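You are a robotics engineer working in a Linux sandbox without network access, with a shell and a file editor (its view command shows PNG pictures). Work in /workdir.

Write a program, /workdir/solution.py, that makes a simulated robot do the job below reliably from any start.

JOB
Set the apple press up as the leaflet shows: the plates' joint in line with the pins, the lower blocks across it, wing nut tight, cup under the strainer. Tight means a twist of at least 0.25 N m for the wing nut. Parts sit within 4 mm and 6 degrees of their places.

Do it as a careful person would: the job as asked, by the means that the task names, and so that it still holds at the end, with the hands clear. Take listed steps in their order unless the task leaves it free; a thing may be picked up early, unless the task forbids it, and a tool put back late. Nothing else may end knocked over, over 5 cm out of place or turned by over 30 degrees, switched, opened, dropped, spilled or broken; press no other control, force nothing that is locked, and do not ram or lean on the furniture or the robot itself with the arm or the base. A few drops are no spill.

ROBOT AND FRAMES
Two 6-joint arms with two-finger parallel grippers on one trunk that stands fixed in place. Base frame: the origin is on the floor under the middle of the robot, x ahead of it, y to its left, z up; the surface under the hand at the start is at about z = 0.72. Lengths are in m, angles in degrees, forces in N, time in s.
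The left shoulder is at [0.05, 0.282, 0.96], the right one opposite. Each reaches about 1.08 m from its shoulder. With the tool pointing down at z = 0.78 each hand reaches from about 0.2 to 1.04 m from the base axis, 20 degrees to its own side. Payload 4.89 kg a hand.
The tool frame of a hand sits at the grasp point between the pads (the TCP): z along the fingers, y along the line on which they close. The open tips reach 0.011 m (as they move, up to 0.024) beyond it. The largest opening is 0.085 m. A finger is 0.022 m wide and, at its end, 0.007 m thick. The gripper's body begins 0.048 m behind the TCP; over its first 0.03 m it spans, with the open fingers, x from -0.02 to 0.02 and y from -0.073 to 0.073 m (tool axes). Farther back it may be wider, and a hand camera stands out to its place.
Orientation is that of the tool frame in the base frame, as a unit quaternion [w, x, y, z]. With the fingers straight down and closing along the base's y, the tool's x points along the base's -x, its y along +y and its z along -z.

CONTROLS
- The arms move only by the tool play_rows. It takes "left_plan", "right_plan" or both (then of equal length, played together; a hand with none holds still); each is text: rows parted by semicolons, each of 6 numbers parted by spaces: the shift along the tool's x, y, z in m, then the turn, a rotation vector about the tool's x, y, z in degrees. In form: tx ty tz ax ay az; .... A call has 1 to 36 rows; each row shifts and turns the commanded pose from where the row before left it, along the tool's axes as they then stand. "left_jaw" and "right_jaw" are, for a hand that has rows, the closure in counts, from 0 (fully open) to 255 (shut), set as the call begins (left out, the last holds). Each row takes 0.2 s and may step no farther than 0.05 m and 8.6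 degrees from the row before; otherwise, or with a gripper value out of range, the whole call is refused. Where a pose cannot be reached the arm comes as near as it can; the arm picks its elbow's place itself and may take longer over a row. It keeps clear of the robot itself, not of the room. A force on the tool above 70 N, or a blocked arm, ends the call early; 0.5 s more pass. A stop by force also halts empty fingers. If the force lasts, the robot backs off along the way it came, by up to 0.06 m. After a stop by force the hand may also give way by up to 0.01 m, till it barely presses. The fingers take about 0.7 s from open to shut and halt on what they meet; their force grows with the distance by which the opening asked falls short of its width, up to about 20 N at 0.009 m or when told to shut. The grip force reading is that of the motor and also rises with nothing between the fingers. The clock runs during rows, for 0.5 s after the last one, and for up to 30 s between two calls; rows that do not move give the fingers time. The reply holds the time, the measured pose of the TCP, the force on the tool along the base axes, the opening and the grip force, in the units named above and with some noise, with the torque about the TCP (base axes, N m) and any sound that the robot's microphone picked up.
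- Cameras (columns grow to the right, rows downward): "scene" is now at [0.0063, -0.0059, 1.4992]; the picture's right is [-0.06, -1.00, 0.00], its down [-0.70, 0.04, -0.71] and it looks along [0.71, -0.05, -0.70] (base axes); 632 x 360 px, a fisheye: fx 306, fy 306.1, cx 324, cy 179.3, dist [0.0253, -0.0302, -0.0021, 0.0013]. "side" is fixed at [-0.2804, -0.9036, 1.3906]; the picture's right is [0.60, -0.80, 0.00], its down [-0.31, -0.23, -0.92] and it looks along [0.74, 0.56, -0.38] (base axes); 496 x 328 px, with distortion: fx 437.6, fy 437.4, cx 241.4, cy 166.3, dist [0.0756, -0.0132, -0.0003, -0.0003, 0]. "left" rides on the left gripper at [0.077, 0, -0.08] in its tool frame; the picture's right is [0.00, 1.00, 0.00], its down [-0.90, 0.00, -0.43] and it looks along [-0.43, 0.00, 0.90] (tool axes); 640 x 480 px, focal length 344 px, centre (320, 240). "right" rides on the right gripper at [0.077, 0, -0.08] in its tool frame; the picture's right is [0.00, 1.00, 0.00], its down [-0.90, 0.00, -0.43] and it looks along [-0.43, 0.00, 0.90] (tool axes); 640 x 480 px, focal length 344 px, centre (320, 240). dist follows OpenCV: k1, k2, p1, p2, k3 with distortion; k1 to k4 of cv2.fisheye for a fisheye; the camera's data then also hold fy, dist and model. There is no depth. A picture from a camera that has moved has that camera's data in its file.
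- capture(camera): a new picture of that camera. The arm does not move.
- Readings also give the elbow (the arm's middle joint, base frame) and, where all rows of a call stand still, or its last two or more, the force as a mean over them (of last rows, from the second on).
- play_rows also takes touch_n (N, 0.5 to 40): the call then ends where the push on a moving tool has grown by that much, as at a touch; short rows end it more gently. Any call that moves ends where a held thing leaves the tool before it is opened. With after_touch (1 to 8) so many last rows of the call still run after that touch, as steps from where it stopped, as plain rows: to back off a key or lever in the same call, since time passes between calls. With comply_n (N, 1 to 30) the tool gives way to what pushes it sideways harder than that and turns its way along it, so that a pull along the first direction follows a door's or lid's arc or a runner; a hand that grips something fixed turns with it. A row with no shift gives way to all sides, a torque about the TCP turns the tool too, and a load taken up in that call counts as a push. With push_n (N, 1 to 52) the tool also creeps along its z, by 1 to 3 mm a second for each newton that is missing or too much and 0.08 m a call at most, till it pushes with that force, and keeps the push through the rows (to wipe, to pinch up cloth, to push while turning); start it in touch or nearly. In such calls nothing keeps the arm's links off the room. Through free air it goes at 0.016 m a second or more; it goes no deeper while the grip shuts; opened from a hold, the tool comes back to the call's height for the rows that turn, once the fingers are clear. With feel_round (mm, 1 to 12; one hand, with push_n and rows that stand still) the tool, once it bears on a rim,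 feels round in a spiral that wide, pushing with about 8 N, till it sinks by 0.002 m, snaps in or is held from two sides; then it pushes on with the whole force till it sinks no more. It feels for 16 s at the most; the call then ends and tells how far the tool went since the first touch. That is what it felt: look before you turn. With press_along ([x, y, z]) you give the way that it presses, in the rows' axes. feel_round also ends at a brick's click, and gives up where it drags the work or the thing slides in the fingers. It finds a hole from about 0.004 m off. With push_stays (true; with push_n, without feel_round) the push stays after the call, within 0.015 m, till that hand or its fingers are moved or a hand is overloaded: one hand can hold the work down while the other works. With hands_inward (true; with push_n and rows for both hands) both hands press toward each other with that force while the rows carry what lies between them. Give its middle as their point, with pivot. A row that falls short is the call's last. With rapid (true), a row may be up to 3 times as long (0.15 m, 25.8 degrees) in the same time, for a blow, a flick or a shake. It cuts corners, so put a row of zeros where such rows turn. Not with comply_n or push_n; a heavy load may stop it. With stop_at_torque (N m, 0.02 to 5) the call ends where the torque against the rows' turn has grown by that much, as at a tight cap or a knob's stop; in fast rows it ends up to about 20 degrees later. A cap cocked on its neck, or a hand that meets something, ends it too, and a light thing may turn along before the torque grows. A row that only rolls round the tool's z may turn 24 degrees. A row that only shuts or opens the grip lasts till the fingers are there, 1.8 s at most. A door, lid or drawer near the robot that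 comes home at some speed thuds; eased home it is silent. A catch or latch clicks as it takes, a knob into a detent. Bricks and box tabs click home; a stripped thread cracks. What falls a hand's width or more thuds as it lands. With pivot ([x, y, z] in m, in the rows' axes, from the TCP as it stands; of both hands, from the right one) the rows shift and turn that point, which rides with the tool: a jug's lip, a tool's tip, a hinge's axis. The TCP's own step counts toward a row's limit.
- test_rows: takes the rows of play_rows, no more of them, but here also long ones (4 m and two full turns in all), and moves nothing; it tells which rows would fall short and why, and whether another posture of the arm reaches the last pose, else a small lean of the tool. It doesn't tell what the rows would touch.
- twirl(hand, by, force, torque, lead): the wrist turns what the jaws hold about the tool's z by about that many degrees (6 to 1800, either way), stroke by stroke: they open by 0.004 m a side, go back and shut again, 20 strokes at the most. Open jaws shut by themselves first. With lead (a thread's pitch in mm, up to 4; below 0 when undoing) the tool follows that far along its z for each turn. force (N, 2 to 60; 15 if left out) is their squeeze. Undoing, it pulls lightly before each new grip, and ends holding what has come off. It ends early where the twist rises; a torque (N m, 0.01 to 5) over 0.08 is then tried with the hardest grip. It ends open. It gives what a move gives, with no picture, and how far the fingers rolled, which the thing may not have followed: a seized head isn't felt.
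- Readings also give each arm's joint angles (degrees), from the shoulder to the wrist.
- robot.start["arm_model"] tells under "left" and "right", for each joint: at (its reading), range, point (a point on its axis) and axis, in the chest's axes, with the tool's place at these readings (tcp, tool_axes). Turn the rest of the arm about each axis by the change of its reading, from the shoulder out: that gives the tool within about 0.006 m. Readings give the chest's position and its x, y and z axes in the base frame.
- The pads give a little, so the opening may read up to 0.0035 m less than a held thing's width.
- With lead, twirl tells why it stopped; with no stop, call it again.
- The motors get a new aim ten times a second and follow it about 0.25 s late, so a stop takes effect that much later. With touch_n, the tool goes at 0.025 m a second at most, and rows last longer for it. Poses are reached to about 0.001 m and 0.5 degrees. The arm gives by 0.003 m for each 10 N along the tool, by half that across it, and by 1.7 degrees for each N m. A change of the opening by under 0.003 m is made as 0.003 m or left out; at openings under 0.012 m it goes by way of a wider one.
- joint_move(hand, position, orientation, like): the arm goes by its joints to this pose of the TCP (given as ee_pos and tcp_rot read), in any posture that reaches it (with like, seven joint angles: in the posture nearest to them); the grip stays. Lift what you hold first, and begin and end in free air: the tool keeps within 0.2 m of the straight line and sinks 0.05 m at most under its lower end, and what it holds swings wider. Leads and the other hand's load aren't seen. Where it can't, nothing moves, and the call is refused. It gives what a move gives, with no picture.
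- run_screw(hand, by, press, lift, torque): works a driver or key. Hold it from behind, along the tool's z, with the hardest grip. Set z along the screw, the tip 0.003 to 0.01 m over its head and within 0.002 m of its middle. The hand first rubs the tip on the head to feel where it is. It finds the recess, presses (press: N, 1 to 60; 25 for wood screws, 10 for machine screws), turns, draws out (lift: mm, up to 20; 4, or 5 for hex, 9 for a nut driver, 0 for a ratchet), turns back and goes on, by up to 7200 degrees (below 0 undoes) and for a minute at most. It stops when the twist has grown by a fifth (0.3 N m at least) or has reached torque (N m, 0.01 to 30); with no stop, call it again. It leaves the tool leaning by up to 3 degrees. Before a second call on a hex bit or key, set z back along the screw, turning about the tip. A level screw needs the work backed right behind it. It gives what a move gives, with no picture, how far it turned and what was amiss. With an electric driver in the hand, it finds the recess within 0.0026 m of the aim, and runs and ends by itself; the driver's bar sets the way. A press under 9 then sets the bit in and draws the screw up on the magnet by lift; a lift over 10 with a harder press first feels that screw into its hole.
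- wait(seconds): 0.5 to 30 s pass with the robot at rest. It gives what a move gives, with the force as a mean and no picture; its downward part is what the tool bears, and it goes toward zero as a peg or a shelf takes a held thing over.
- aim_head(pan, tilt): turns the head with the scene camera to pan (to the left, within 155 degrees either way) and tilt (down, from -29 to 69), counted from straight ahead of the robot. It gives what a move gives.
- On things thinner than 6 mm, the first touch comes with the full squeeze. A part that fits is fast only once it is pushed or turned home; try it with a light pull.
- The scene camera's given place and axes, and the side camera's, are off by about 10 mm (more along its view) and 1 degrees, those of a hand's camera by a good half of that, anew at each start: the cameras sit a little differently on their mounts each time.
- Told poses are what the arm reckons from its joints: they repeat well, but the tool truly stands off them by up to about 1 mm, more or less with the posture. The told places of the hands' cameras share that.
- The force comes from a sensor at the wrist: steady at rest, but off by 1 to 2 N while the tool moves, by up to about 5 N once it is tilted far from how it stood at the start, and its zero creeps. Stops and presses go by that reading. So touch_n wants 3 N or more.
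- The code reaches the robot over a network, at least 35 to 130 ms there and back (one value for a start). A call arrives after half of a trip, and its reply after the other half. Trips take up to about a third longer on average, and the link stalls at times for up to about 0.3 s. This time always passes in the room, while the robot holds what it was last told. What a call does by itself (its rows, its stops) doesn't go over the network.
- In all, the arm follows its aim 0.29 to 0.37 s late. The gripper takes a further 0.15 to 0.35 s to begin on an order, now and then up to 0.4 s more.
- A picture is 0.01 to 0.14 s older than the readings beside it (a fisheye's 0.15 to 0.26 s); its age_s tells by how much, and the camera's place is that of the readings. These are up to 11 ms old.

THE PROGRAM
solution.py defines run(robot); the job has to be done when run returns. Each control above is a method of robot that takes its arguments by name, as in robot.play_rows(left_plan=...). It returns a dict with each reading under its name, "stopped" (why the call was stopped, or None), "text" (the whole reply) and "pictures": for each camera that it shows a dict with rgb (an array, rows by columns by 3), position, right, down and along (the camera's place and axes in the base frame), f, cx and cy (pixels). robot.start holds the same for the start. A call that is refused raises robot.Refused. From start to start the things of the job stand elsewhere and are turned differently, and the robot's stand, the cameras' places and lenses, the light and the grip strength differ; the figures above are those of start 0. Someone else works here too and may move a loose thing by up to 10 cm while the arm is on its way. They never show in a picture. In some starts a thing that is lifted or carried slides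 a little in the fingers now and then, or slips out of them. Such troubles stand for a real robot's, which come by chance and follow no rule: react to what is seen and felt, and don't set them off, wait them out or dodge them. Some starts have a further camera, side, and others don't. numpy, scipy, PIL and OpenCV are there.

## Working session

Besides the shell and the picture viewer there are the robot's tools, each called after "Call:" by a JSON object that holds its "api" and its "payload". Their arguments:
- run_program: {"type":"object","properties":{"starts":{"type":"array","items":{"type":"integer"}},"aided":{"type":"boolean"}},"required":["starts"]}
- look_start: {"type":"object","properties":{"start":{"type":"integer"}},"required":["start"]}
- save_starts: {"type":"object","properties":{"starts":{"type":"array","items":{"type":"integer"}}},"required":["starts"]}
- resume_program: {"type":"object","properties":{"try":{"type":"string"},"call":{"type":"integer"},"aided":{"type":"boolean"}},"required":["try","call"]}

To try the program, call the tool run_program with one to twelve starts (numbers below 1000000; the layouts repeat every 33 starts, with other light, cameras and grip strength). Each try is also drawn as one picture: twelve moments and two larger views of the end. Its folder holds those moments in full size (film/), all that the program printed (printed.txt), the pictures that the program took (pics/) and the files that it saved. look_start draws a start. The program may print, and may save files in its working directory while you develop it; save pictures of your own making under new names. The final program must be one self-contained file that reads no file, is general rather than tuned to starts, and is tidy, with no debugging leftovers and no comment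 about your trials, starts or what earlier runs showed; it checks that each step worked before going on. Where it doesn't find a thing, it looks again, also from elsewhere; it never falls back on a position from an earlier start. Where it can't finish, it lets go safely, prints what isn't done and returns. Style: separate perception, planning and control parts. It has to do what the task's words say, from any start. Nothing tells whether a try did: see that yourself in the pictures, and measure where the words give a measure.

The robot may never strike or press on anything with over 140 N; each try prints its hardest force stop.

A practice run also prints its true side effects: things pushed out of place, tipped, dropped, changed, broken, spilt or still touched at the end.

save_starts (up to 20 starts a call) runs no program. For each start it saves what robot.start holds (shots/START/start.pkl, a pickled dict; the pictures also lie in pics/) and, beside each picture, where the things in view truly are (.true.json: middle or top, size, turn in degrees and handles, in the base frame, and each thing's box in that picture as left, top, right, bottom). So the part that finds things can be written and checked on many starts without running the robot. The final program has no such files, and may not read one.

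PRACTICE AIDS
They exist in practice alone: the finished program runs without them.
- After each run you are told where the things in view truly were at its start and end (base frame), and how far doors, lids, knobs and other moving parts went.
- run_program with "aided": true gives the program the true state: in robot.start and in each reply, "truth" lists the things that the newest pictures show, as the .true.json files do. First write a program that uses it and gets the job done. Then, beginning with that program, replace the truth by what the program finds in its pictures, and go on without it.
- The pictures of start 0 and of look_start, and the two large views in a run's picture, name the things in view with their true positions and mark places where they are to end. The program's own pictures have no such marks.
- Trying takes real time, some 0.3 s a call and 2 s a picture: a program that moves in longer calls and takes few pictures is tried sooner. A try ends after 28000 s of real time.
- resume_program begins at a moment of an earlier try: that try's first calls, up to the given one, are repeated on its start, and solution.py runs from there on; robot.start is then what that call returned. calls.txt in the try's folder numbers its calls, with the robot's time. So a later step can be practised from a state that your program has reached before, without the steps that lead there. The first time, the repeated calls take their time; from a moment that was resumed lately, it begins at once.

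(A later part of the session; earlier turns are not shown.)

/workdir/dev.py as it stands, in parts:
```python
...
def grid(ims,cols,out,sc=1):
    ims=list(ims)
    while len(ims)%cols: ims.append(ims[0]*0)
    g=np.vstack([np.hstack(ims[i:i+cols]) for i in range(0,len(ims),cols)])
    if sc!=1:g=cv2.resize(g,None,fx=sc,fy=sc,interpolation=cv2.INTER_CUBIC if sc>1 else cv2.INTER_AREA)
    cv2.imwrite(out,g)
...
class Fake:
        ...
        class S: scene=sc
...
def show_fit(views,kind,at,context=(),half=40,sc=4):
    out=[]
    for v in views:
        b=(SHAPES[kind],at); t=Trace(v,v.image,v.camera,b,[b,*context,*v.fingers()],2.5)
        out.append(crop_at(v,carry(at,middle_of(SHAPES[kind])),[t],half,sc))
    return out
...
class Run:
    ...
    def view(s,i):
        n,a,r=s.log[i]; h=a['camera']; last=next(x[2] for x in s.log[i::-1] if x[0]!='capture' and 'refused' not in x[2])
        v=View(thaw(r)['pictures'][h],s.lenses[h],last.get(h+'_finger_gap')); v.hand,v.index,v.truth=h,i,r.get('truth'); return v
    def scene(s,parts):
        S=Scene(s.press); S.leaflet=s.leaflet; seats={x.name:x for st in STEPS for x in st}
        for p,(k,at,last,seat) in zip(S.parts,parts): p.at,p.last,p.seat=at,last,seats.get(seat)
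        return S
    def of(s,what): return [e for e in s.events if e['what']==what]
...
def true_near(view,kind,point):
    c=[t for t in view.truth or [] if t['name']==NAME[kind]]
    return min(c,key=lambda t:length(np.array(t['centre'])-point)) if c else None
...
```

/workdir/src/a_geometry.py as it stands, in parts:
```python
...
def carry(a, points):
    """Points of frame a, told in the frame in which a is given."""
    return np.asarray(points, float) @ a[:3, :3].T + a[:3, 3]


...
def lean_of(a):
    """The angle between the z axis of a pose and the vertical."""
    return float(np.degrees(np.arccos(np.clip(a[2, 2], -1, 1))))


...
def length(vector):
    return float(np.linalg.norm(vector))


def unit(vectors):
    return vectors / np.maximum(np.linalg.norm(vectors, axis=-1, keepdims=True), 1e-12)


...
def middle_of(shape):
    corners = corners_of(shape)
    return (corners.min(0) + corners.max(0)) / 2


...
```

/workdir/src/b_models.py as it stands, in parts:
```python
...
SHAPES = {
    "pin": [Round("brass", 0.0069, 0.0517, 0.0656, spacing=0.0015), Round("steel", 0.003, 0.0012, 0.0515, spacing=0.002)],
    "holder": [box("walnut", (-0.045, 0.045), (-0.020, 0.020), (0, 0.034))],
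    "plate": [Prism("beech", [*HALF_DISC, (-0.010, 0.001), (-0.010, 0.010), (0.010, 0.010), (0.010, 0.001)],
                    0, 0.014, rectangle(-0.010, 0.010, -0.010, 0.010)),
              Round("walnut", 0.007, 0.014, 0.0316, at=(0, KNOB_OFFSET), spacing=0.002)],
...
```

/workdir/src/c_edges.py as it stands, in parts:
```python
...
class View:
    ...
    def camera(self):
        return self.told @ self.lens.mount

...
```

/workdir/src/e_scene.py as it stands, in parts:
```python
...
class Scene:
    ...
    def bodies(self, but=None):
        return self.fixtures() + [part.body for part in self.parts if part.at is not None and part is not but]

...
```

```bash
cd /workdir; cat > tmp/c1.py <<'EOF'
import sys; sys.path.insert(0,'/workdir')
from dev import *
ims=[]
for d in sorted(glob.glob('/workdir/runs/02[45]_*')):
    R=Run(d.split('/')[-1])
    for e in R.of('release'):
        if e['kind']!='cup' or 'result' not in e: continue
        v=R.view(e['end']); t=true_near(v,'cup',e['goal'][:3,3]); S=R.scene(e['parts'])
        true=np.array(t['centre'][:2]) if t else e['goal'][:2,3]*np.nan
        ah=unit(v.camera[:2,2]); M=np.array([ah,[-ah[1],ah[0]]])
        print(R.name,'seen-goal',(M@(e['result']-e['goal'])[:2,3]*1e3).round(1),'true-goal',(M@(true-e['goal'][:2,3])*1e3).round(1),'floor',round(R.press[2,3],4))
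        if R.name[-2:] in('19','25','16','12') and len(ims)<8:
            ims+=show_fit([v],'cup',e['result'],S.bodies(),70,3)+show_fit([v],'cup',e['goal'],S.bodies(),70,3)
grid(ims,4,'/workdir/tmp/o.png')
EOF
python tmp/c1.py; cat src/f_reach.py
```

```text
024_start1 seen-goal [ 0.3 -0.8] true-goal [0.3 0.2] floor 0.7202
024_start18 seen-goal [-0.  -1.3] true-goal [-0.1 -0.1] floor 0.7212
024_start2 seen-goal [ 0.7 -0.3] true-goal [0.6 0.3] floor 0.7208
024_start22 seen-goal [0.3 0.8] true-goal [-1.  -0.3] floor 0.7204
024_start3 seen-goal [ 1.8 -0.4] true-goal [-0.2 -0.5] floor 0.7206
024_start4 seen-goal [-0.2 -0.8] true-goal [1.1 0.4] floor 0.7192
024_start5 seen-goal [-0.7 -1.7] true-goal [-1.3 -0.9] floor 0.7203
024_start6 seen-goal [-1. -1.] true-goal [ 0.9 -0.4] floor 0.7211
024_start7 seen-goal [-0.2 -0.9] true-goal [ 0.3 -0.4] floor 0.7206
024_start8 seen-goal [ 2.8 -0.4] true-goal [0.5 0.5] floor 0.7199
024_start8 seen-goal [-0.1 -1.6] true-goal [-2.1 -1. ] floor 0.7199
025_start10 seen-goal [0.9 1.3] true-goal [0.6 1.4] floor 0.7195
025_start12 seen-goal [-0.6 -0.4] true-goal [ 0.2 -0.8] floor 0.7208
025_start13 seen-goal [-1.2 -0.1] true-goal [ 1.  -0.5] floor 0.7211
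025_start14 seen-goal [ 0.7 -0.7] true-goal [-0.1 -1. ] floor 0.7202
025_start16 seen-goal [ 0.2 -0.4] true-goal [ 1.2 -0.6] floor 0.7208
025_start19 seen-goal [6.9 0.8] true-goal [-0.1  0.4] floor 0.7206
025_start19 seen-goal [-1.   1.2] true-goal [-6.4  1.1] floor 0.7206
025_start21 seen-goal [ 0.1 -0.8] true-goal [ 0.5 -0.4] floor 0.7208
025_start23 seen-goal [ 0.  -0.2] true-goal [1.9 1.6] floor 0.7196
025_start25 seen-goal [-1. -0.] true-goal [1.1 0.5] floor 0.7206
025_start27 seen-goal [ 0.1 -0.7] true-goal [1.1 0.5] floor 0.7208
# =============================================================================
# Planning: reach and clearance
# =============================================================================

POINTING_DOWN = np.diag([-1.0, 1.0, -1.0])
ROOM_LOW, ROOM_HIGH = np.array([-0.76, -2.0]), np.array([2.0, 0.53])  # where the arms may be, in the press's frame
TRUNK = [box("unknown", (-0.15, 0.17), (-0.52, 0.52), (0, 0.99), 0)], np.eye(4)


def tool_pose(place, yaw=0.0, pitch=0.0):
    """A tool pointing down with its camera behind it as seen along yaw, tipped forward by pitch."""
    return pose(place, turn((0, 0, yaw)) @ turn((0, -pitch, 0)) @ POINTING_DOWN)


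def tip_pose(tip, yaw, pitch, gap):
    """The tool pose that brings the middle between the finger tips to a point."""
    return tool_pose(tip, yaw, pitch) @ pose((0, 0, -tip_reach(gap)))


def yaw_and_tilt(tool):
    """A tool's turn about the vertical, and the rotation vector of what remains."""
    rotation = tool[:3, :3] @ POINTING_DOWN
    _, _, z, w = Rotation.from_matrix(rotation).as_quat()
    yaw = wrapped(2 * np.degrees(np.arctan2(z, w)))
    return yaw, turn_of(turn((0, 0, -yaw)) @ rotation)


def gripper_cloud(gap, cramped=False):
    """Points on the gripper in the tool's frame; the fourth column is the room that each needs, less if cramped."""
    side, tip, knuckle = gap / 2, tip_reach(gap), 0.0634 + gap / 8

    def bar(half_width, a, b, count, room):
        stations = np.linspace(a, b, count)
        return [(x, s * y, z, room) for x in np.linspace(-half_width, half_width, 3) for y, z in stations for s in (1, -1)]

    pads = lattice(np.linspace(-0.011, 0.011, 5), (side, side + 0.007, -side, -side - 0.007),
                   tip - np.array([0, 0.008, 0.02, 0.0375]), [0.001])
    cloud = np.vstack([
        pads,
        bar(0.009, (side + 0.0135, tip - 0.0065), (side + 0.0135, tip - 0.042), 4, 0.0015),
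        bar(0.0135, (side + 0.02, tip - 0.042), (side + 0.032, tip - 0.048), 2, 0.003),
        bar(0.017, (side + 0.036, tip - 0.056), (knuckle, -0.075), 4, 0.005),
        bar(0.017, (knuckle - 0.002, -0.09), (0.045, -0.1), 3, 0.005),
        bar(0.0195, (side + 0.002, tip - 0.046), (0.004, -0.05), 4, 0.003),
        [(*(r * heading(a)), z, 0.008) for r, z in ((0.0375, -0.095), (0.0375, -0.12), (0.04, -0.15), (0.042, -0.18))
         for a in range(0, 360, 30)],
        lattice((-0.057, -0.04), (-0.017, 0, 0.017), (-0.125, -0.105, -0.085), [0.006]),
        lattice((0.05, 0.066, 0.082, 0.099), (-0.02, 0, 0.02), (-0.119, -0.1, -0.08), [0.006])])
    if cramped:
        cloud[:, 3] = np.minimum(cloud[:, 3], 0.002)
    return cloud


def load_cloud(shape, held):
    """Points on a held thing, in the tool's frame."""
    points = carry(held, outline_of(shape))
    return np.c_[points, np.full(len(points), 0.001)]


def spread_out(tools, cloud):
    """A cloud at each of several tool poses."""
    points = np.einsum("nij,mj->nmi", tools[:, :3, :3], cloud[:, :3]) + tools[:, None, :3, 3]
    return np.concatenate([points, np.broadcast_to(cloud[:, 3:], (len(tools), len(cloud), 1))], axis=2)


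class Kinematics:
    """One arm in its elbow-up posture."""

    UPPER, FORE = 0.425, 0.392

    def __init__(self, model, chest):
        points, axes, tcp = np.array(model["point"]), np.array(model["axis"]), np.array(model["tcp"])
        self.base = np.array(chest) + points[0]
        self.sense = float(np.sign(axes[0, 2]))
        self.offset = float((points[5] - points[0]) @ axes[1])
        self.wrist = float((points[5] - tcp) @ axes[5]) * self.sense
        self.hand = float((tcp - points[5]) @ np.array(model["tool_axes"])[:, 2])

    def swing(self, tools):
        wrist = tools[:, :2, 3] - self.hand * tools[:, :2, 2] - self.base[:2]
        return bearing(wrist) - np.degrees(np.arcsin(np.clip(self.offset / np.linalg.norm(wrist, axis=1), -1, 1)))

    def solve(self, tools):
        """For tool poses: the strain of each (infinite if out of reach), the wrist's roll, and balls along the arm."""
        wrist = tools[:, :3, 3] - self.hand * tools[:, :3, 2] - self.base
        swing, flat = self.swing(tools), np.zeros(len(tools))
        ahead, left = np.c_[heading(swing), flat], np.c_[heading(swing + 90), flat]
        link = unit(np.cross(tools[:, :3, 2], left))
        knuckle = wrist - self.wrist * link
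        out, rise = (knuckle * ahead).sum(1), knuckle[:, 2]
        cosine = np.clip((out ** 2 + rise ** 2 - self.UPPER ** 2 - self.FORE ** 2) / (2 * self.UPPER * self.FORE), -1, 1)
        bend = np.degrees(np.arccos(cosine))
        lift = np.arctan2(out, rise) - np.arctan2(self.FORE * np.sqrt(1 - cosine ** 2), self.UPPER + self.FORE * cosine)
        roll = np.degrees(np.arctan2((tools[:, :3, 1] * link).sum(1), -(tools[:, :3, 0] * link).sum(1)))
        sideways = np.abs((tools[:, :3, 2] * left).sum(1))
        reached = (bend > 14) & (bend < 146) & (np.abs(roll) < 168) & (sideways < 0.85) & (out > 0.08) & (lift > -1.0)
        strain = (np.maximum(36 - bend, 0) / 14) ** 2 + (np.maximum(bend - 130, 0) / 12) ** 2 + 0.6 * (roll / 130) ** 2
        elbow = self.UPPER * (np.sin(lift)[:, None] * ahead + np.outer(np.cos(lift), (0, 0, 1)))
        forearm_end = knuckle - 0.95 * self.offset * left
        chain = [elbow + share * (forearm_end - elbow) for share in np.linspace(0, 1, 10)]
        chain += [(forearm_end + knuckle) / 2, knuckle, (knuckle + wrist) / 2, wrist, wrist + 0.04 * tools[:, :3, 2]]
        chain += [share * elbow + self.offset * left for share in (0.6, 0.8, 1.0)]
        balls = np.stack(chain, 1) + self.base
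        return np.where(reached, strain, np.inf), roll, np.concatenate([balls, np.full((*balls.shape[:2], 1), 0.066)], 2)


def home_pose(kinematics, press):
    """Where an arm waits: drawn in, high, and turned aside from the press as far as the walls allow."""
    angles = bearing(press[:2, 3]) - kinematics.sense * np.array([40, 30, 20, 10, 0])
    homes = np.array([tool_pose((*(kinematics.base[:2] + 0.35 * heading(angle)), TABLE_HEIGHT + 0.39),
                                angle - 22 * kinematics.sense) for angle in angles])
    clear = Obstacles(press, []).clearance(kinematics.solve(homes)[2] + (0, 0, 0, 0.04)) > 0
    return homes[clear.argmax() if clear.any() else -1]


def parked_body(kinematics, home):
    """The room that a waiting arm takes up."""
    balls = kinematics.solve(home[None])[2][0, :, :3]
    return [Round("unknown", 0.11, z - 0.11, z + 0.11, at=(x, y), spacing=0)
            for x, y, z in [*balls[:-3:3], *balls[-3:], home[:3, 3] + (0, 0, 0.08)]], np.eye(4)


class Obstacles:
    """The table, the walls and some bodies."""

    FAR = 0.012

    def __init__(self, press, bodies):
        self.press, self.floor, self.bodies = press, press[2, 3], bodies
        self.boxes = [carry(at, corners_of(shape)) for shape, at in bodies]
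        self.boxes = [(corners.min(0), corners.max(0)) for corners in self.boxes]

    def clearance(self, clouds):
        """The least room left around each of several clouds, up to FAR."""
        points, room = clouds[..., :3].reshape(-1, 3), clouds[..., 3].ravel()
        level = carry(inverse(self.press), points)
        walls = np.minimum(level[:, :2] - ROOM_LOW, ROOM_HIGH - level[:, :2]).min(1)
        gaps = np.minimum(walls, level[:, 2] + np.where(room <= 0.001, 0.0002, 0)) - room
        gaps[(room <= 0.0015) & (gaps > 0)] = self.FAR
        for body, (low, high) in zip(self.bodies, self.boxes):
            near = np.flatnonzero(np.maximum(low - points, points - high).max(1) < room + self.FAR)
            if len(near):
                gaps[near] = np.minimum(gaps[near], distance_to(body, points[near]) - room[near])
        return np.minimum(gaps.reshape(len(clouds), -1).min(1), self.FAR)

    @cached_property
    def relief(self):
        """A map of the heights that a travelling hand has to stay over."""
        area = Area(self.press, (-0.9, -0.6), (0.9, 0.7), 0.005)
        points = area.points()
        heights = np.full(len(points), self.floor)
        for body, (low, high) in zip(self.bodies, self.boxes):
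            near = np.flatnonzero(np.maximum(low - points, points - high)[:, :2].max(1) < 0.005)
            if len(near):
                heights[near] = np.fmax(heights[near], top_of([body], points[near])[0])
        heights = heights.reshape(area.size[::-1]).astype(np.float32)
        return area, [cv2.dilate(heights, cv2.getStructuringElement(cv2.MORPH_ELLIPSE, (n, n))) for n in (9, 27)]

    def shortfall(self, clouds, least):
        """How far each cloud has to rise to pass over everything, and over the least height."""
        area, (fine, coarse) = self.relief
        cells = np.round(carry(inverse(area.frame), clouds[..., :3])[..., :2] / area.cell).astype(int)
        columns, rows = np.clip(cells, 0, np.array(area.size) - 1).transpose(2, 0, 1)
        room = clouds[..., 3]
        ground = np.where(room > 0.03, coarse[rows, columns], fine[rows, columns])
        return (np.maximum(ground + 0.012, self.floor + least) + room - clouds[..., 2]).max(1)


def sweep_between(kinematics, start, end, bow):
    """Poses from start to end on an arc round the shoulder, bowed inward, with the wrist within its range."""
    ends = np.array([start, end])
    offsets = ends[:, :2, 3] - kinematics.base[:2]
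    swings, (yaws, tilts) = kinematics.swing(ends), zip(*map(yaw_and_tilt, ends))
    values = np.c_[np.linalg.norm(offsets, axis=1), bearing(offsets), ends[:, 2, 3],
                   swings + wrapped(np.array(yaws) - swings), np.array(tilts)]
    change = np.abs(values[1] - values[0])
    count = int(max((length(end[:3, 3] - start[:3, 3]) + 2 * bow) / 0.02, length(change[3:]) / 6)) + 2
    poses = []
    for share in np.linspace(0, 1, count):
        out, angle, z, yaw, *tilt = values[0] + share * (values[1] - values[0])
        place = kinematics.base[:2] + (out - bow * np.sin(np.pi * share) ** 0.7) * heading(angle)
        poses.append(pose((*place, z), turn((0, 0, yaw)) @ turn(tilt) @ POINTING_DOWN))
    return np.array(poses)


def plan_travel(kinematics, obstacles, start, end, cloud, least, stay_low=False):
    """Poses from start to end over the obstacles and at least so high over the table, or None."""
    best, least_cost = None, np.inf
    for bow in (0, 0.06, 0.14, 0.24):
        tools = sweep_between(kinematics, start, end, bow)
        steps = np.linalg.norm(np.diff(tools[:, :2, 3], axis=0), axis=1)
        run = np.r_[0, np.cumsum(steps)]
        if stay_low:
            tools[1:-1, 2, 3] = min(start[2, 3], end[2, 3])
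        for _ in range(3):
            clouds = np.concatenate([spread_out(tools, cloud), kinematics.solve(tools)[2]], axis=1)
            needed = tools[:, 2, 3] + np.maximum(obstacles.shortfall(clouds, least), 0)
            needed = (needed - 2.0 * np.abs(run[:, None] - run)).max(1)
            tools[:, 2, 3] = np.minimum(np.maximum.accumulate(needed), np.maximum.accumulate(needed[::-1])[::-1])
        strain, roll, balls = kinematics.solve(tools)
        cost = run[-1] + 2 * tools[:, 2, 3].max() + 0.02 * strain.max()
        if cost < least_cost and np.abs(np.diff(roll)).max() < 40:
            if obstacles.clearance(np.concatenate([spread_out(tools, cloud), balls], axis=1)).min() > 0:
                best, least_cost = tools, cost
                if tools[:, 2, 3].max() <= max(tools[0, 2, 3], tools[-1, 2, 3]):
                    break
    return None if best is None else [best[0], best[0], *best[1:-1:1 if stay_low else 2], best[-1], best[-1], end]
```

View /workdir/tmp/o.png

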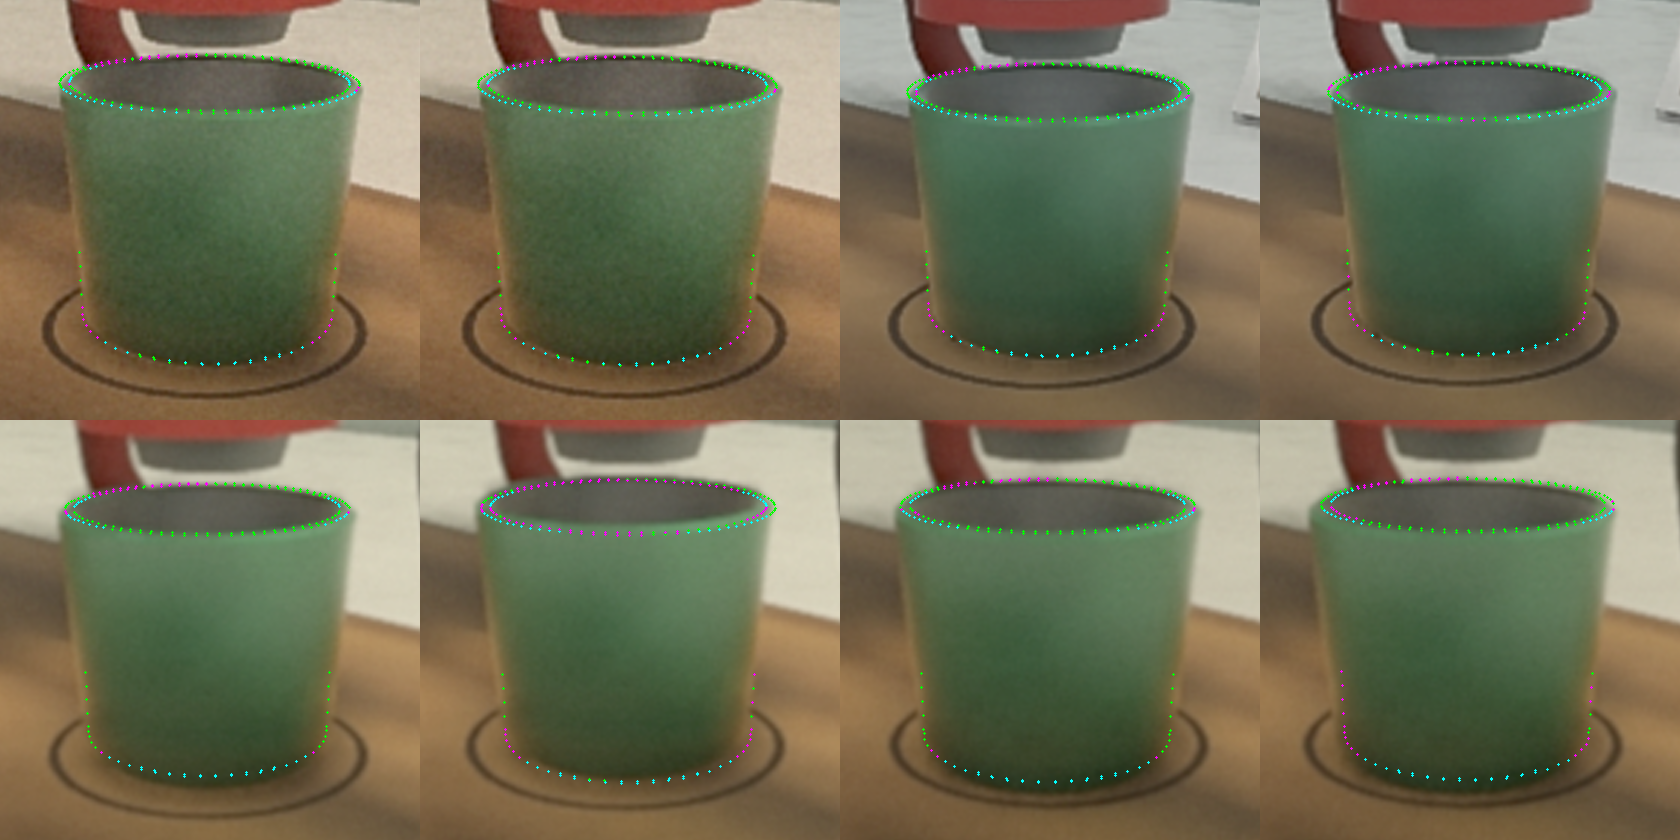

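```bash
cd /workdir; cat > tmp/c2.py <<'EOF'
import sys; sys.path.insert(0,'/workdir')
from dev import *
rows={}
for d in sorted(glob.glob('/workdir/runs/'+sys.argv[1]+'_*')):
    R=Run(d.split('/')[-1])
    for e in R.of('release'):
        k=e['kind']
        if k not in('cup','block','plate','strainer') or 'result' not in e or 'free' in e['seat']: continue
        try: v=R.view(e['end'])
        except Exception: continue
        mid=middle_of(SHAPES[k]); g=carry(e['goal'],mid); t=true_near(v,k,g)
        if not t: continue
        true=np.array(t['centre'][:2]); ah=unit(v.camera[:2,2]+v.camera[:2,1]*-.3); M=np.array([ah,[-ah[1],ah[0]]])
        s=(M@(carry(e['result'],mid)-g)[:2]*1e3); tr=(M@(true-g[:2])*1e3)
        rows.setdefault(k,[]).append([*s,*tr])
        if max(length(s),length(tr))>2.6: print(R.name,e['end'],e['seat'],'seen',s.round(1),'true',tr.round(1),'lean',round(180-lean_of(v.tool)))
for k,r in rows.items():
    r=np.array(r); print(k,len(r),'true mean',r[:,2:].mean(0).round(2),'sd',r[:,2:].std(0).round(2),'err mean',(r[:,:2]-r[:,2:]).mean(0).round(2),'sd',(r[:,:2]-r[:,2:]).std(0).round(2))
EOF
python tmp/c2.py '02[45]'
```

```text
024_start5 278 the rear upper block seen [-3.  -0.3] true [-0.6 -0.1] lean 40
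024_start8 241 the front upper block seen [ 3.3 -0.4] true [3.7 0.2] lean 13
024_start8 420 the cup seen [ 2.8 -0.4] true [0.5 0.5] lean 30
025_start10 270 the right lower block seen [-3.5 -0.4] true [-1.6 -0.5] lean 20
025_start19 412 the cup seen [6.9 0.8] true [-0.1  0.4] lean 39
025_start19 420 the cup seen [-1.   1.2] true [-6.4  1. ] lean 39
025_start23 241 the left lower block seen [-3.  -0.3] true [-1.3  1.4] lean 21
025_start23 249 the left lower block seen [ 1.7 -0.1] true [2.7 1.4] lean 21
plate 46 true mean [-0.14 -0.26] sd [0.9  0.56] err mean [-0.37  0.19] sd [0.7 0.7]
block 92 true mean [ 0.52 -0.02] sd [0.94 0.62] err mean [-0.91 -0.1 ] sd [1.05 0.65]
strainer 20 true mean [0.04 0.07] sd [0.49 0.66] err mean [-0.38 -0.22] sd [0.69 0.66]
cup 22 true mean [ 0.01 -0.  ] sd [1.67 0.73] err mean [ 0.4  -0.39] sd [2.27 0.68]
```

```bash
cd /workdir; sed -n 40,250p src/a_geometry.py; cat src/d_search.py
```

```text
    return pose((x, y, z), (0, 0, yaw))


def inverse(a):
    return pose(-a[:3, :3].T @ a[:3, 3], a[:3, :3].T)


def carry(a, points):
    """Points of frame a, told in the frame in which a is given."""
    return np.asarray(points, float) @ a[:3, :3].T + a[:3, 3]


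def shifted(a, x=0.0, y=0.0, z=0.0):
    """Pose a, moved along the base axes."""
    return pose(a[:3, 3] + (x, y, z), a[:3, :3])


def at_height(a, z):
    return shifted(a, z=z - a[2, 3])


def yaw_of(a):
    return float(np.degrees(np.arctan2(a[1, 0], a[0, 0])))


def lean_of(a):
    """The angle between the z axis of a pose and the vertical."""
    return float(np.degrees(np.arccos(np.clip(a[2, 2], -1, 1))))


def wrapped(angle, period=360.0):
    return (angle + period / 2) % period - period / 2


def heading(angle):
    return np.stack([np.cos(np.radians(angle)), np.sin(np.radians(angle))], -1)


def bearing(vector):
    return np.degrees(np.arctan2(vector[..., 1], vector[..., 0]))


def length(vector):
    return float(np.linalg.norm(vector))


def unit(vectors):
    return vectors / np.maximum(np.linalg.norm(vectors, axis=-1, keepdims=True), 1e-12)


def apart(a, b):
    """The level distance between two poses."""
    return length(a[:2, 3] - b[:2, 3])


def blend(a, b, share):
    return pose(a[:3, 3] + share * (b[:3, 3] - a[:3, 3]),
                a[:3, :3] @ turn(share * turn_of(inverse(a) @ b)))


def line_edge(a, b, spacing):
    """Sample points and tangents of a straight edge."""
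    a, b = np.asarray(a, float), np.asarray(b, float)
    count = max(1, round(length(b - a) / spacing))
    shares = (np.arange(count)[:, None] + 0.5) / count
    return a + shares * (b - a), np.tile(unit(b - a), (count, 1))


def circle_edge(at, radius, z, spacing):
    count = max(16, round(2 * np.pi * radius / spacing))
    angle = np.arange(count) * 2 * np.pi / count
    cos, sin, zero = np.cos(angle), np.sin(angle), np.zeros(count)
    return np.c_[at[0] + radius * cos, at[1] + radius * sin, zero + z], np.c_[-sin, cos, zero]


def slab_span(start, step, low, high):
    """Where rays are between two values of one coordinate."""
    step = np.where(np.abs(step) < 1e-9, 1e-9, step)
    a, b = (low - start) / step, (high - start) / step
    return np.minimum(a, b), np.maximum(a, b)


def circle_span(start, rays, radius):
    """Where rays are inside an endless upright cylinder."""
    a = np.maximum(rays[:, 0] ** 2 + rays[:, 1] ** 2, 1e-12)
    b = rays[:, :2] @ start
    square = b * b - a * (start @ start - radius ** 2)
    root = np.sqrt(np.maximum(square, 0))
    return np.where(square > 0, (-b - root) / a, np.inf), np.where(square > 0, (root - b) / a, -np.inf)


def polygon_span(start, rays, corners):
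    """Where rays are inside an endless upright prism on a convex, anticlockwise polygon."""
    sides = np.roll(corners, -1, 0) - corners
    normals = np.c_[sides[:, 1], -sides[:, 0]]
    rate = rays[:, :2] @ normals.T
    rate = np.where(np.abs(rate) < 1e-14, 1e-14, rate)
    reach = ((corners - start) * normals).sum(1) / rate
    return np.where(rate < 0, reach, -np.inf).max(1), np.where(rate > 0, reach, np.inf).min(1)


def first_hit(outer, slab, hollow=None):
    enter, leave = np.maximum(outer[0], slab[0]), np.minimum(outer[1], slab[1])
    if hollow is not None:
        enter = np.where((enter >= hollow[0]) & (enter <= hollow[1]), hollow[1], enter)
    return np.where((enter < leave) & (enter > 0), enter, np.inf)


def extruded_distance(level, z, low, high):
    rise = np.maximum(low - z, z - high)
    return np.hypot(np.maximum(level, 0), np.maximum(rise, 0)) + np.minimum(np.maximum(level, rise), 0)


class Round:
    """An upright cylinder, with a bore if hole is given. A spacing of 0 hides its edges from fits.

    Only a roomy bore counts as free space.
    """

    def __init__(self, paint, radius, low, high, hole=0.0, at=(0, 0), spacing=0.003, roomy=False):
        self.paint, self.radius, self.low, self.high, self.hole = paint, radius, low, high, hole
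        self.at, self.spacing, self.roomy = np.array(at, float), spacing, roomy
        self.hull = self.at + radius * heading(np.arange(0, 360, 22.5))
        self.rims = [circle_edge(at, r, z, spacing) for r in (radius, hole) for z in (high, low)
                     if r and spacing and (z == high or high - low > 0.001)]

    def edges(self, eye):
        toward = eye[:2] - self.at
        if not self.spacing or self.high - self.low < 0.004 or length(toward) <= self.radius:
            return self.rims
        spread = np.degrees(np.arccos(self.radius / length(toward)))
        flanks = [self.at + self.radius * heading(bearing(toward) + s * spread) for s in (1, -1)]
        return self.rims + [line_edge((*p, self.low), (*p, self.high), self.spacing) for p in flanks]

    def hit(self, eye, rays):
        start = eye[:2] - self.at
        return first_hit(circle_span(start, rays, self.radius - 5e-5),
                         slab_span(eye[2], rays[:, 2], self.low, self.high),
                         circle_span(start, rays, self.hole) if self.hole else None)

    def distance(self, points):
        out = np.hypot(points[:, 0] - self.at[0], points[:, 1] - self.at[1])
        level = np.maximum(out - self.radius, self.hole - out) if self.roomy else out - self.radius
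        return extruded_distance(level, points[:, 2], self.low, self.high)


class Prism:
    """An upright prism on an anticlockwise polygon; notch is a convex cut out of its hull."""

    def __init__(self, paint, corners, low, high, notch=None, spacing=0.003):
        self.paint, self.low, self.high = paint, low, high
        self.corners = np.array(corners, float)
        self.hull = self.corners[cv2.convexHull(self.corners.astype(np.float32), returnPoints=False)[:, 0]]
        self.notch = None if notch is None else np.array(notch, float)
        self.rims = []
        if spacing:
            before, after = np.roll(self.corners, 1, 0), np.roll(self.corners, -1, 0)
            for a, b, c in zip(before, self.corners, after):
                self.rims += [line_edge((*b, z), (*c, z), spacing) for z in (high, low)]
                if unit(b - a) @ unit(c - b) < 0.7:
                    self.rims.append(line_edge((*b, low), (*b, high), spacing))

    def edges(self, eye):
        return self.rims

    def hit(self, eye, rays):
        return first_hit(polygon_span(eye[:2], rays, self.hull),
                         slab_span(eye[2], rays[:, 2], self.low, self.high),
                         None if self.notch is None else polygon_span(eye[:2], rays, self.notch))

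    def distance(self, points):
        sides = np.roll(self.hull, -1, 0) - self.hull
        normals = unit(np.c_[sides[:, 1], -sides[:, 0]])
        level = (points[:, :2] @ normals.T - (self.hull * normals).sum(1)).max(1)
        return extruded_distance(level, points[:, 2], self.low, self.high)


def rectangle(x0, x1, y0, y1):
    return [(x0, y0), (x1, y0), (x1, y1), (x0, y1)]


def box(paint, x, y, z, spacing=0.003):
    return Prism(paint, rectangle(*x, *y), *z, spacing=spacing)


def corners_of(shape):
    """Points on the upper and lower rims of all solids of a shape."""
    return np.vstack([np.c_[solid.hull, np.full(len(solid.hull), z)] for solid in shape for z in (solid.low, solid.high)])


def outline_of(shape):
    """The corners of a shape, and points along its straight edges."""
    edges = [points[::3] for solid in shape if isinstance(solid, Prism) for points, _ in solid.rims]
    return np.vstack([corners_of(shape), *edges])


def middle_of(shape):
    corners = corners_of(shape)
    return (corners.min(0) + corners.max(0)) / 2


def distance_to(body, points):
    shape, at = body
    local = carry(inverse(at), points)
    return np.min([solid.distance(local) for solid in shape], axis=0)


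def lattice(*axes):
    return np.array(list(itertools.product(*axes)), float)


# =============================================================================
# Perception: searching pictures for things
# =============================================================================


def band(values, low, high, soft):
    return np.clip(np.minimum(values - low, high - values) / soft + 0.5, 0, 1)


def cue(paint, image):
    """How well the colours of an image agree with a paint, from 0 to 1."""
    red, green, blue = (image[..., k] + 0.01 for k in range(3))
    warm, yellow, light = (red - green) / (red + green), (green - blue) / (green + blue), (red + green + blue) / 3
    if paint == "red":
        return band(warm, 0.25, 2, 0.08)
    if paint == "brass":
        return band(yellow, 0.32, 2, 0.1) * band(warm, -0.05, 0.27, 0.06)
    if paint == "iron":
        return band(light, -1, 0.3, 0.1) * band(warm, -0.12, 0.1, 0.06)
    if paint == "green":
        return band(warm, -1, -0.022, 0.03)
    if paint == "mesh":
        return band(light, 0.2, 0.8, 0.15) * band(warm, -0.06, 0.06, 0.04) * band(yellow, -0.15, 0.08, 0.05)
    if paint == "print":
        return band(np.minimum(green, blue), -1, 0.68, 0.35)
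    wood = band(warm, 0.055, 0.26, 0.04) * band(yellow, 0.07, 0.38, 0.06)
    return wood * (band(light, -1, 0.46, 0.15) if paint == "walnut" else band(light, 0.24, 2, 0.15))


def oriented_edges(image, soft):
    """Two maps of the edges in an image: the cosine and sine of twice their direction, times their strength."""
    across, along = (cv2.Sobel(image, cv2.CV_32F, *way, scale=0.125).reshape(*image.shape[:2], -1)
                     for way in ((1, 0), (0, 1)))
    xx, yy, xy = (across ** 2).mean(2), (along ** 2).mean(2), (across * along).mean(2)
    return (xx - yy) / (xx + yy + soft ** 2), 2 * xy / (xx + yy + soft ** 2)


class Area:
    """A level grid in a frame: x runs along its columns, y along its rows."""

    def __init__(self, frame, low, high, cell):
        self.cell, self.frame = cell, frame @ pose((*low, 0))
        self.size = tuple(int(n) + 1 for n in np.round(np.subtract(high, low) / cell))

    @classmethod
    def around(cls, frame, reach, cell):
        return cls(frame, (-reach, -reach), (reach, reach), cell)

    def points(self):
        columns, rows = np.meshgrid(*map(np.arange, self.size))
        return carry(self.frame, self.cell * np.c_[columns.ravel(), rows.ravel(), np.zeros(rows.size)])


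def top_of(bodies, points):
    """Height and paint of bodies as seen from straight above some points; the height is NaN beside them."""
    eye = points.mean(0) + (0, 0, 100)
    rays = unit(points - eye)
    depth, paint = cast(eye, rays, bodies)
    return np.where(np.isfinite(depth), eye[2] + np.minimum(depth, 200) * rays[:, 2], np.nan), paint


class Pattern:
    """What a thing looks like from above: weighted marks for its paints and edges, on level layers."""

    def __init__(self, bodies, paints, reach, cell, layer, edge_share=0.5, surround=0.8):
        self.cell, self.layers = cell, []
        area = Area.around(np.eye(4), reach, cell)
        height, paint = (values.reshape(area.size) for values in top_of(bodies, area.points()))
        points = area.points()[:, :2].reshape(*area.size, 2)
        nearest = height[tuple(distance_transform_edt(np.isnan(height), return_indices=True)[1])]
        for name in paints:
            shown = (paint == PAINT_NAMES.index(name)).astype(np.float32)
            weights = shown - surround * cv2.GaussianBlur(shown, (0, 0), 4)
            weights *= (1 - edge_share) / len(paints) / weights[weights > 0].sum()
            self.add(name, points, weights, nearest, layer)
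        if edge_share:
            relief = np.nan_to_num(height).astype(np.float32)
            cosine, sine = oriented_edges(np.minimum(relief, 0.004) + 0.1 * relief, 0.0005)
            weights = cosine + 1j * sine
            self.add("edge", points, weights * edge_share / np.abs(weights).sum(), cv2.dilate(relief, np.ones((3, 3))), layer)

    def add(self, name, points, weights, heights, layer):
        used = np.abs(weights) > 0.03 * np.abs(weights).max()
        levels = np.round(heights / layer)
        for level in np.unique(levels[used]):
            here = used & (levels == level)
            if np.abs(weights[here]).sum() > 0.02 * np.abs(weights).sum():
                self.layers.append((name, round(float(heights[here].mean()) / 0.003) * 0.003, points[here], weights[here]))

    def kernel(self, points, weights, yaw):
        half = int(np.ceil(np.linalg.norm(points, axis=1).max() / self.cell))
        cells = np.round(points @ turn((0, 0, yaw))[:2, :2].T / self.cell).astype(int) + half
        kernel = np.zeros((2 * half + 1,) * 2, np.float32)
        np.add.at(kernel, (cells[:, 1], cells[:, 0]), weights)
        return kernel


class Mosaic:
    """Views laid together on level planes, without their fingers and the hiding bodies."""

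    def __init__(self, views, area, hiding=()):
        self.area, self.planes, self.cues = area, {}, {}
        self.views = [(view, np.dstack([view.image, view.clear(hiding)])) for view in views]

    def plane(self, height):
        """The colours at a height over the area, and where any view shows them."""
        if height not in self.planes:
            area, total = self.area, 0
            grid = np.array([[area.cell, 0, 0], [0, area.cell, 0], [0, 0, height], [0, 0, 1]])
            xs, ys = (np.arange(n, dtype=np.float32) for n in area.size)
            for view, layers in self.views:
                warp = view.matrix @ (inverse(view.camera) @ area.frame)[:3] @ grid
                laid = cv2.warpPerspective(layers, warp, area.size, flags=cv2.INTER_LINEAR | cv2.WARP_INVERSE_MAP)
                ahead = np.add.outer(warp[2, 1] * ys, warp[2, 0] * xs) > -warp[2, 2]
                x, y, z = map(float, carry(inverse(area.frame), view.camera[:3, 3]))
                squared = np.add.outer((area.cell * ys - y) ** 2, (area.cell * xs - x) ** 2) + (height - z) ** 2
                weight = cv2.blur(laid[..., 3], (7, 7)) * laid[..., 3] ** 2 * ahead / squared ** 4
                laid[..., 3] = 1
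                total = total + laid * weight[..., None]
            self.planes[height] = total[..., :3] / np.maximum(total[..., 3:], 1e-12), total[..., 3] > 1e-6
        return self.planes[height]

    def cue(self, name, height):
        if (name, height) not in self.cues:
            image, seen = self.plane(height)
            inner = cv2.erode(seen.astype(np.float32), np.ones((3, 3)))
            maps = oriented_edges(image, 0.025) if name == "edge" else [cue(name, image)]
            self.cues[name, height] = [one * inner for one in maps]
        return self.cues[name, height]

    def sweep(self, pattern, yaws, count, spacing):
        """The best few places for a pattern, as scores and poses on the area."""
        scores = np.zeros((len(yaws), *self.area.size[::-1]), np.float32)
        for score, yaw in zip(scores, yaws):
            for name, height, points, weights in pattern.layers:
                turned = weights * np.exp(2j * np.radians(yaw)) if name == "edge" else weights
                for values, part in zip(self.cue(name, height), (turned.real, turned.imag)):
                    score += cv2.filter2D(values, -1, pattern.kernel(points, part, yaw), borderType=cv2.BORDER_CONSTANT)
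        best, found = scores.max(0), []
        for _ in range(count):
            _, score, _, (column, row) = cv2.minMaxLoc(best)
            yaw = yaws[scores[:, row, column].argmax()]
            found.append((score, self.area.frame @ upright(self.area.cell * column, self.area.cell * row, 0, yaw)))
            cv2.circle(best, (column, row), int(spacing / self.area.cell), -1, -1)
        return found
```

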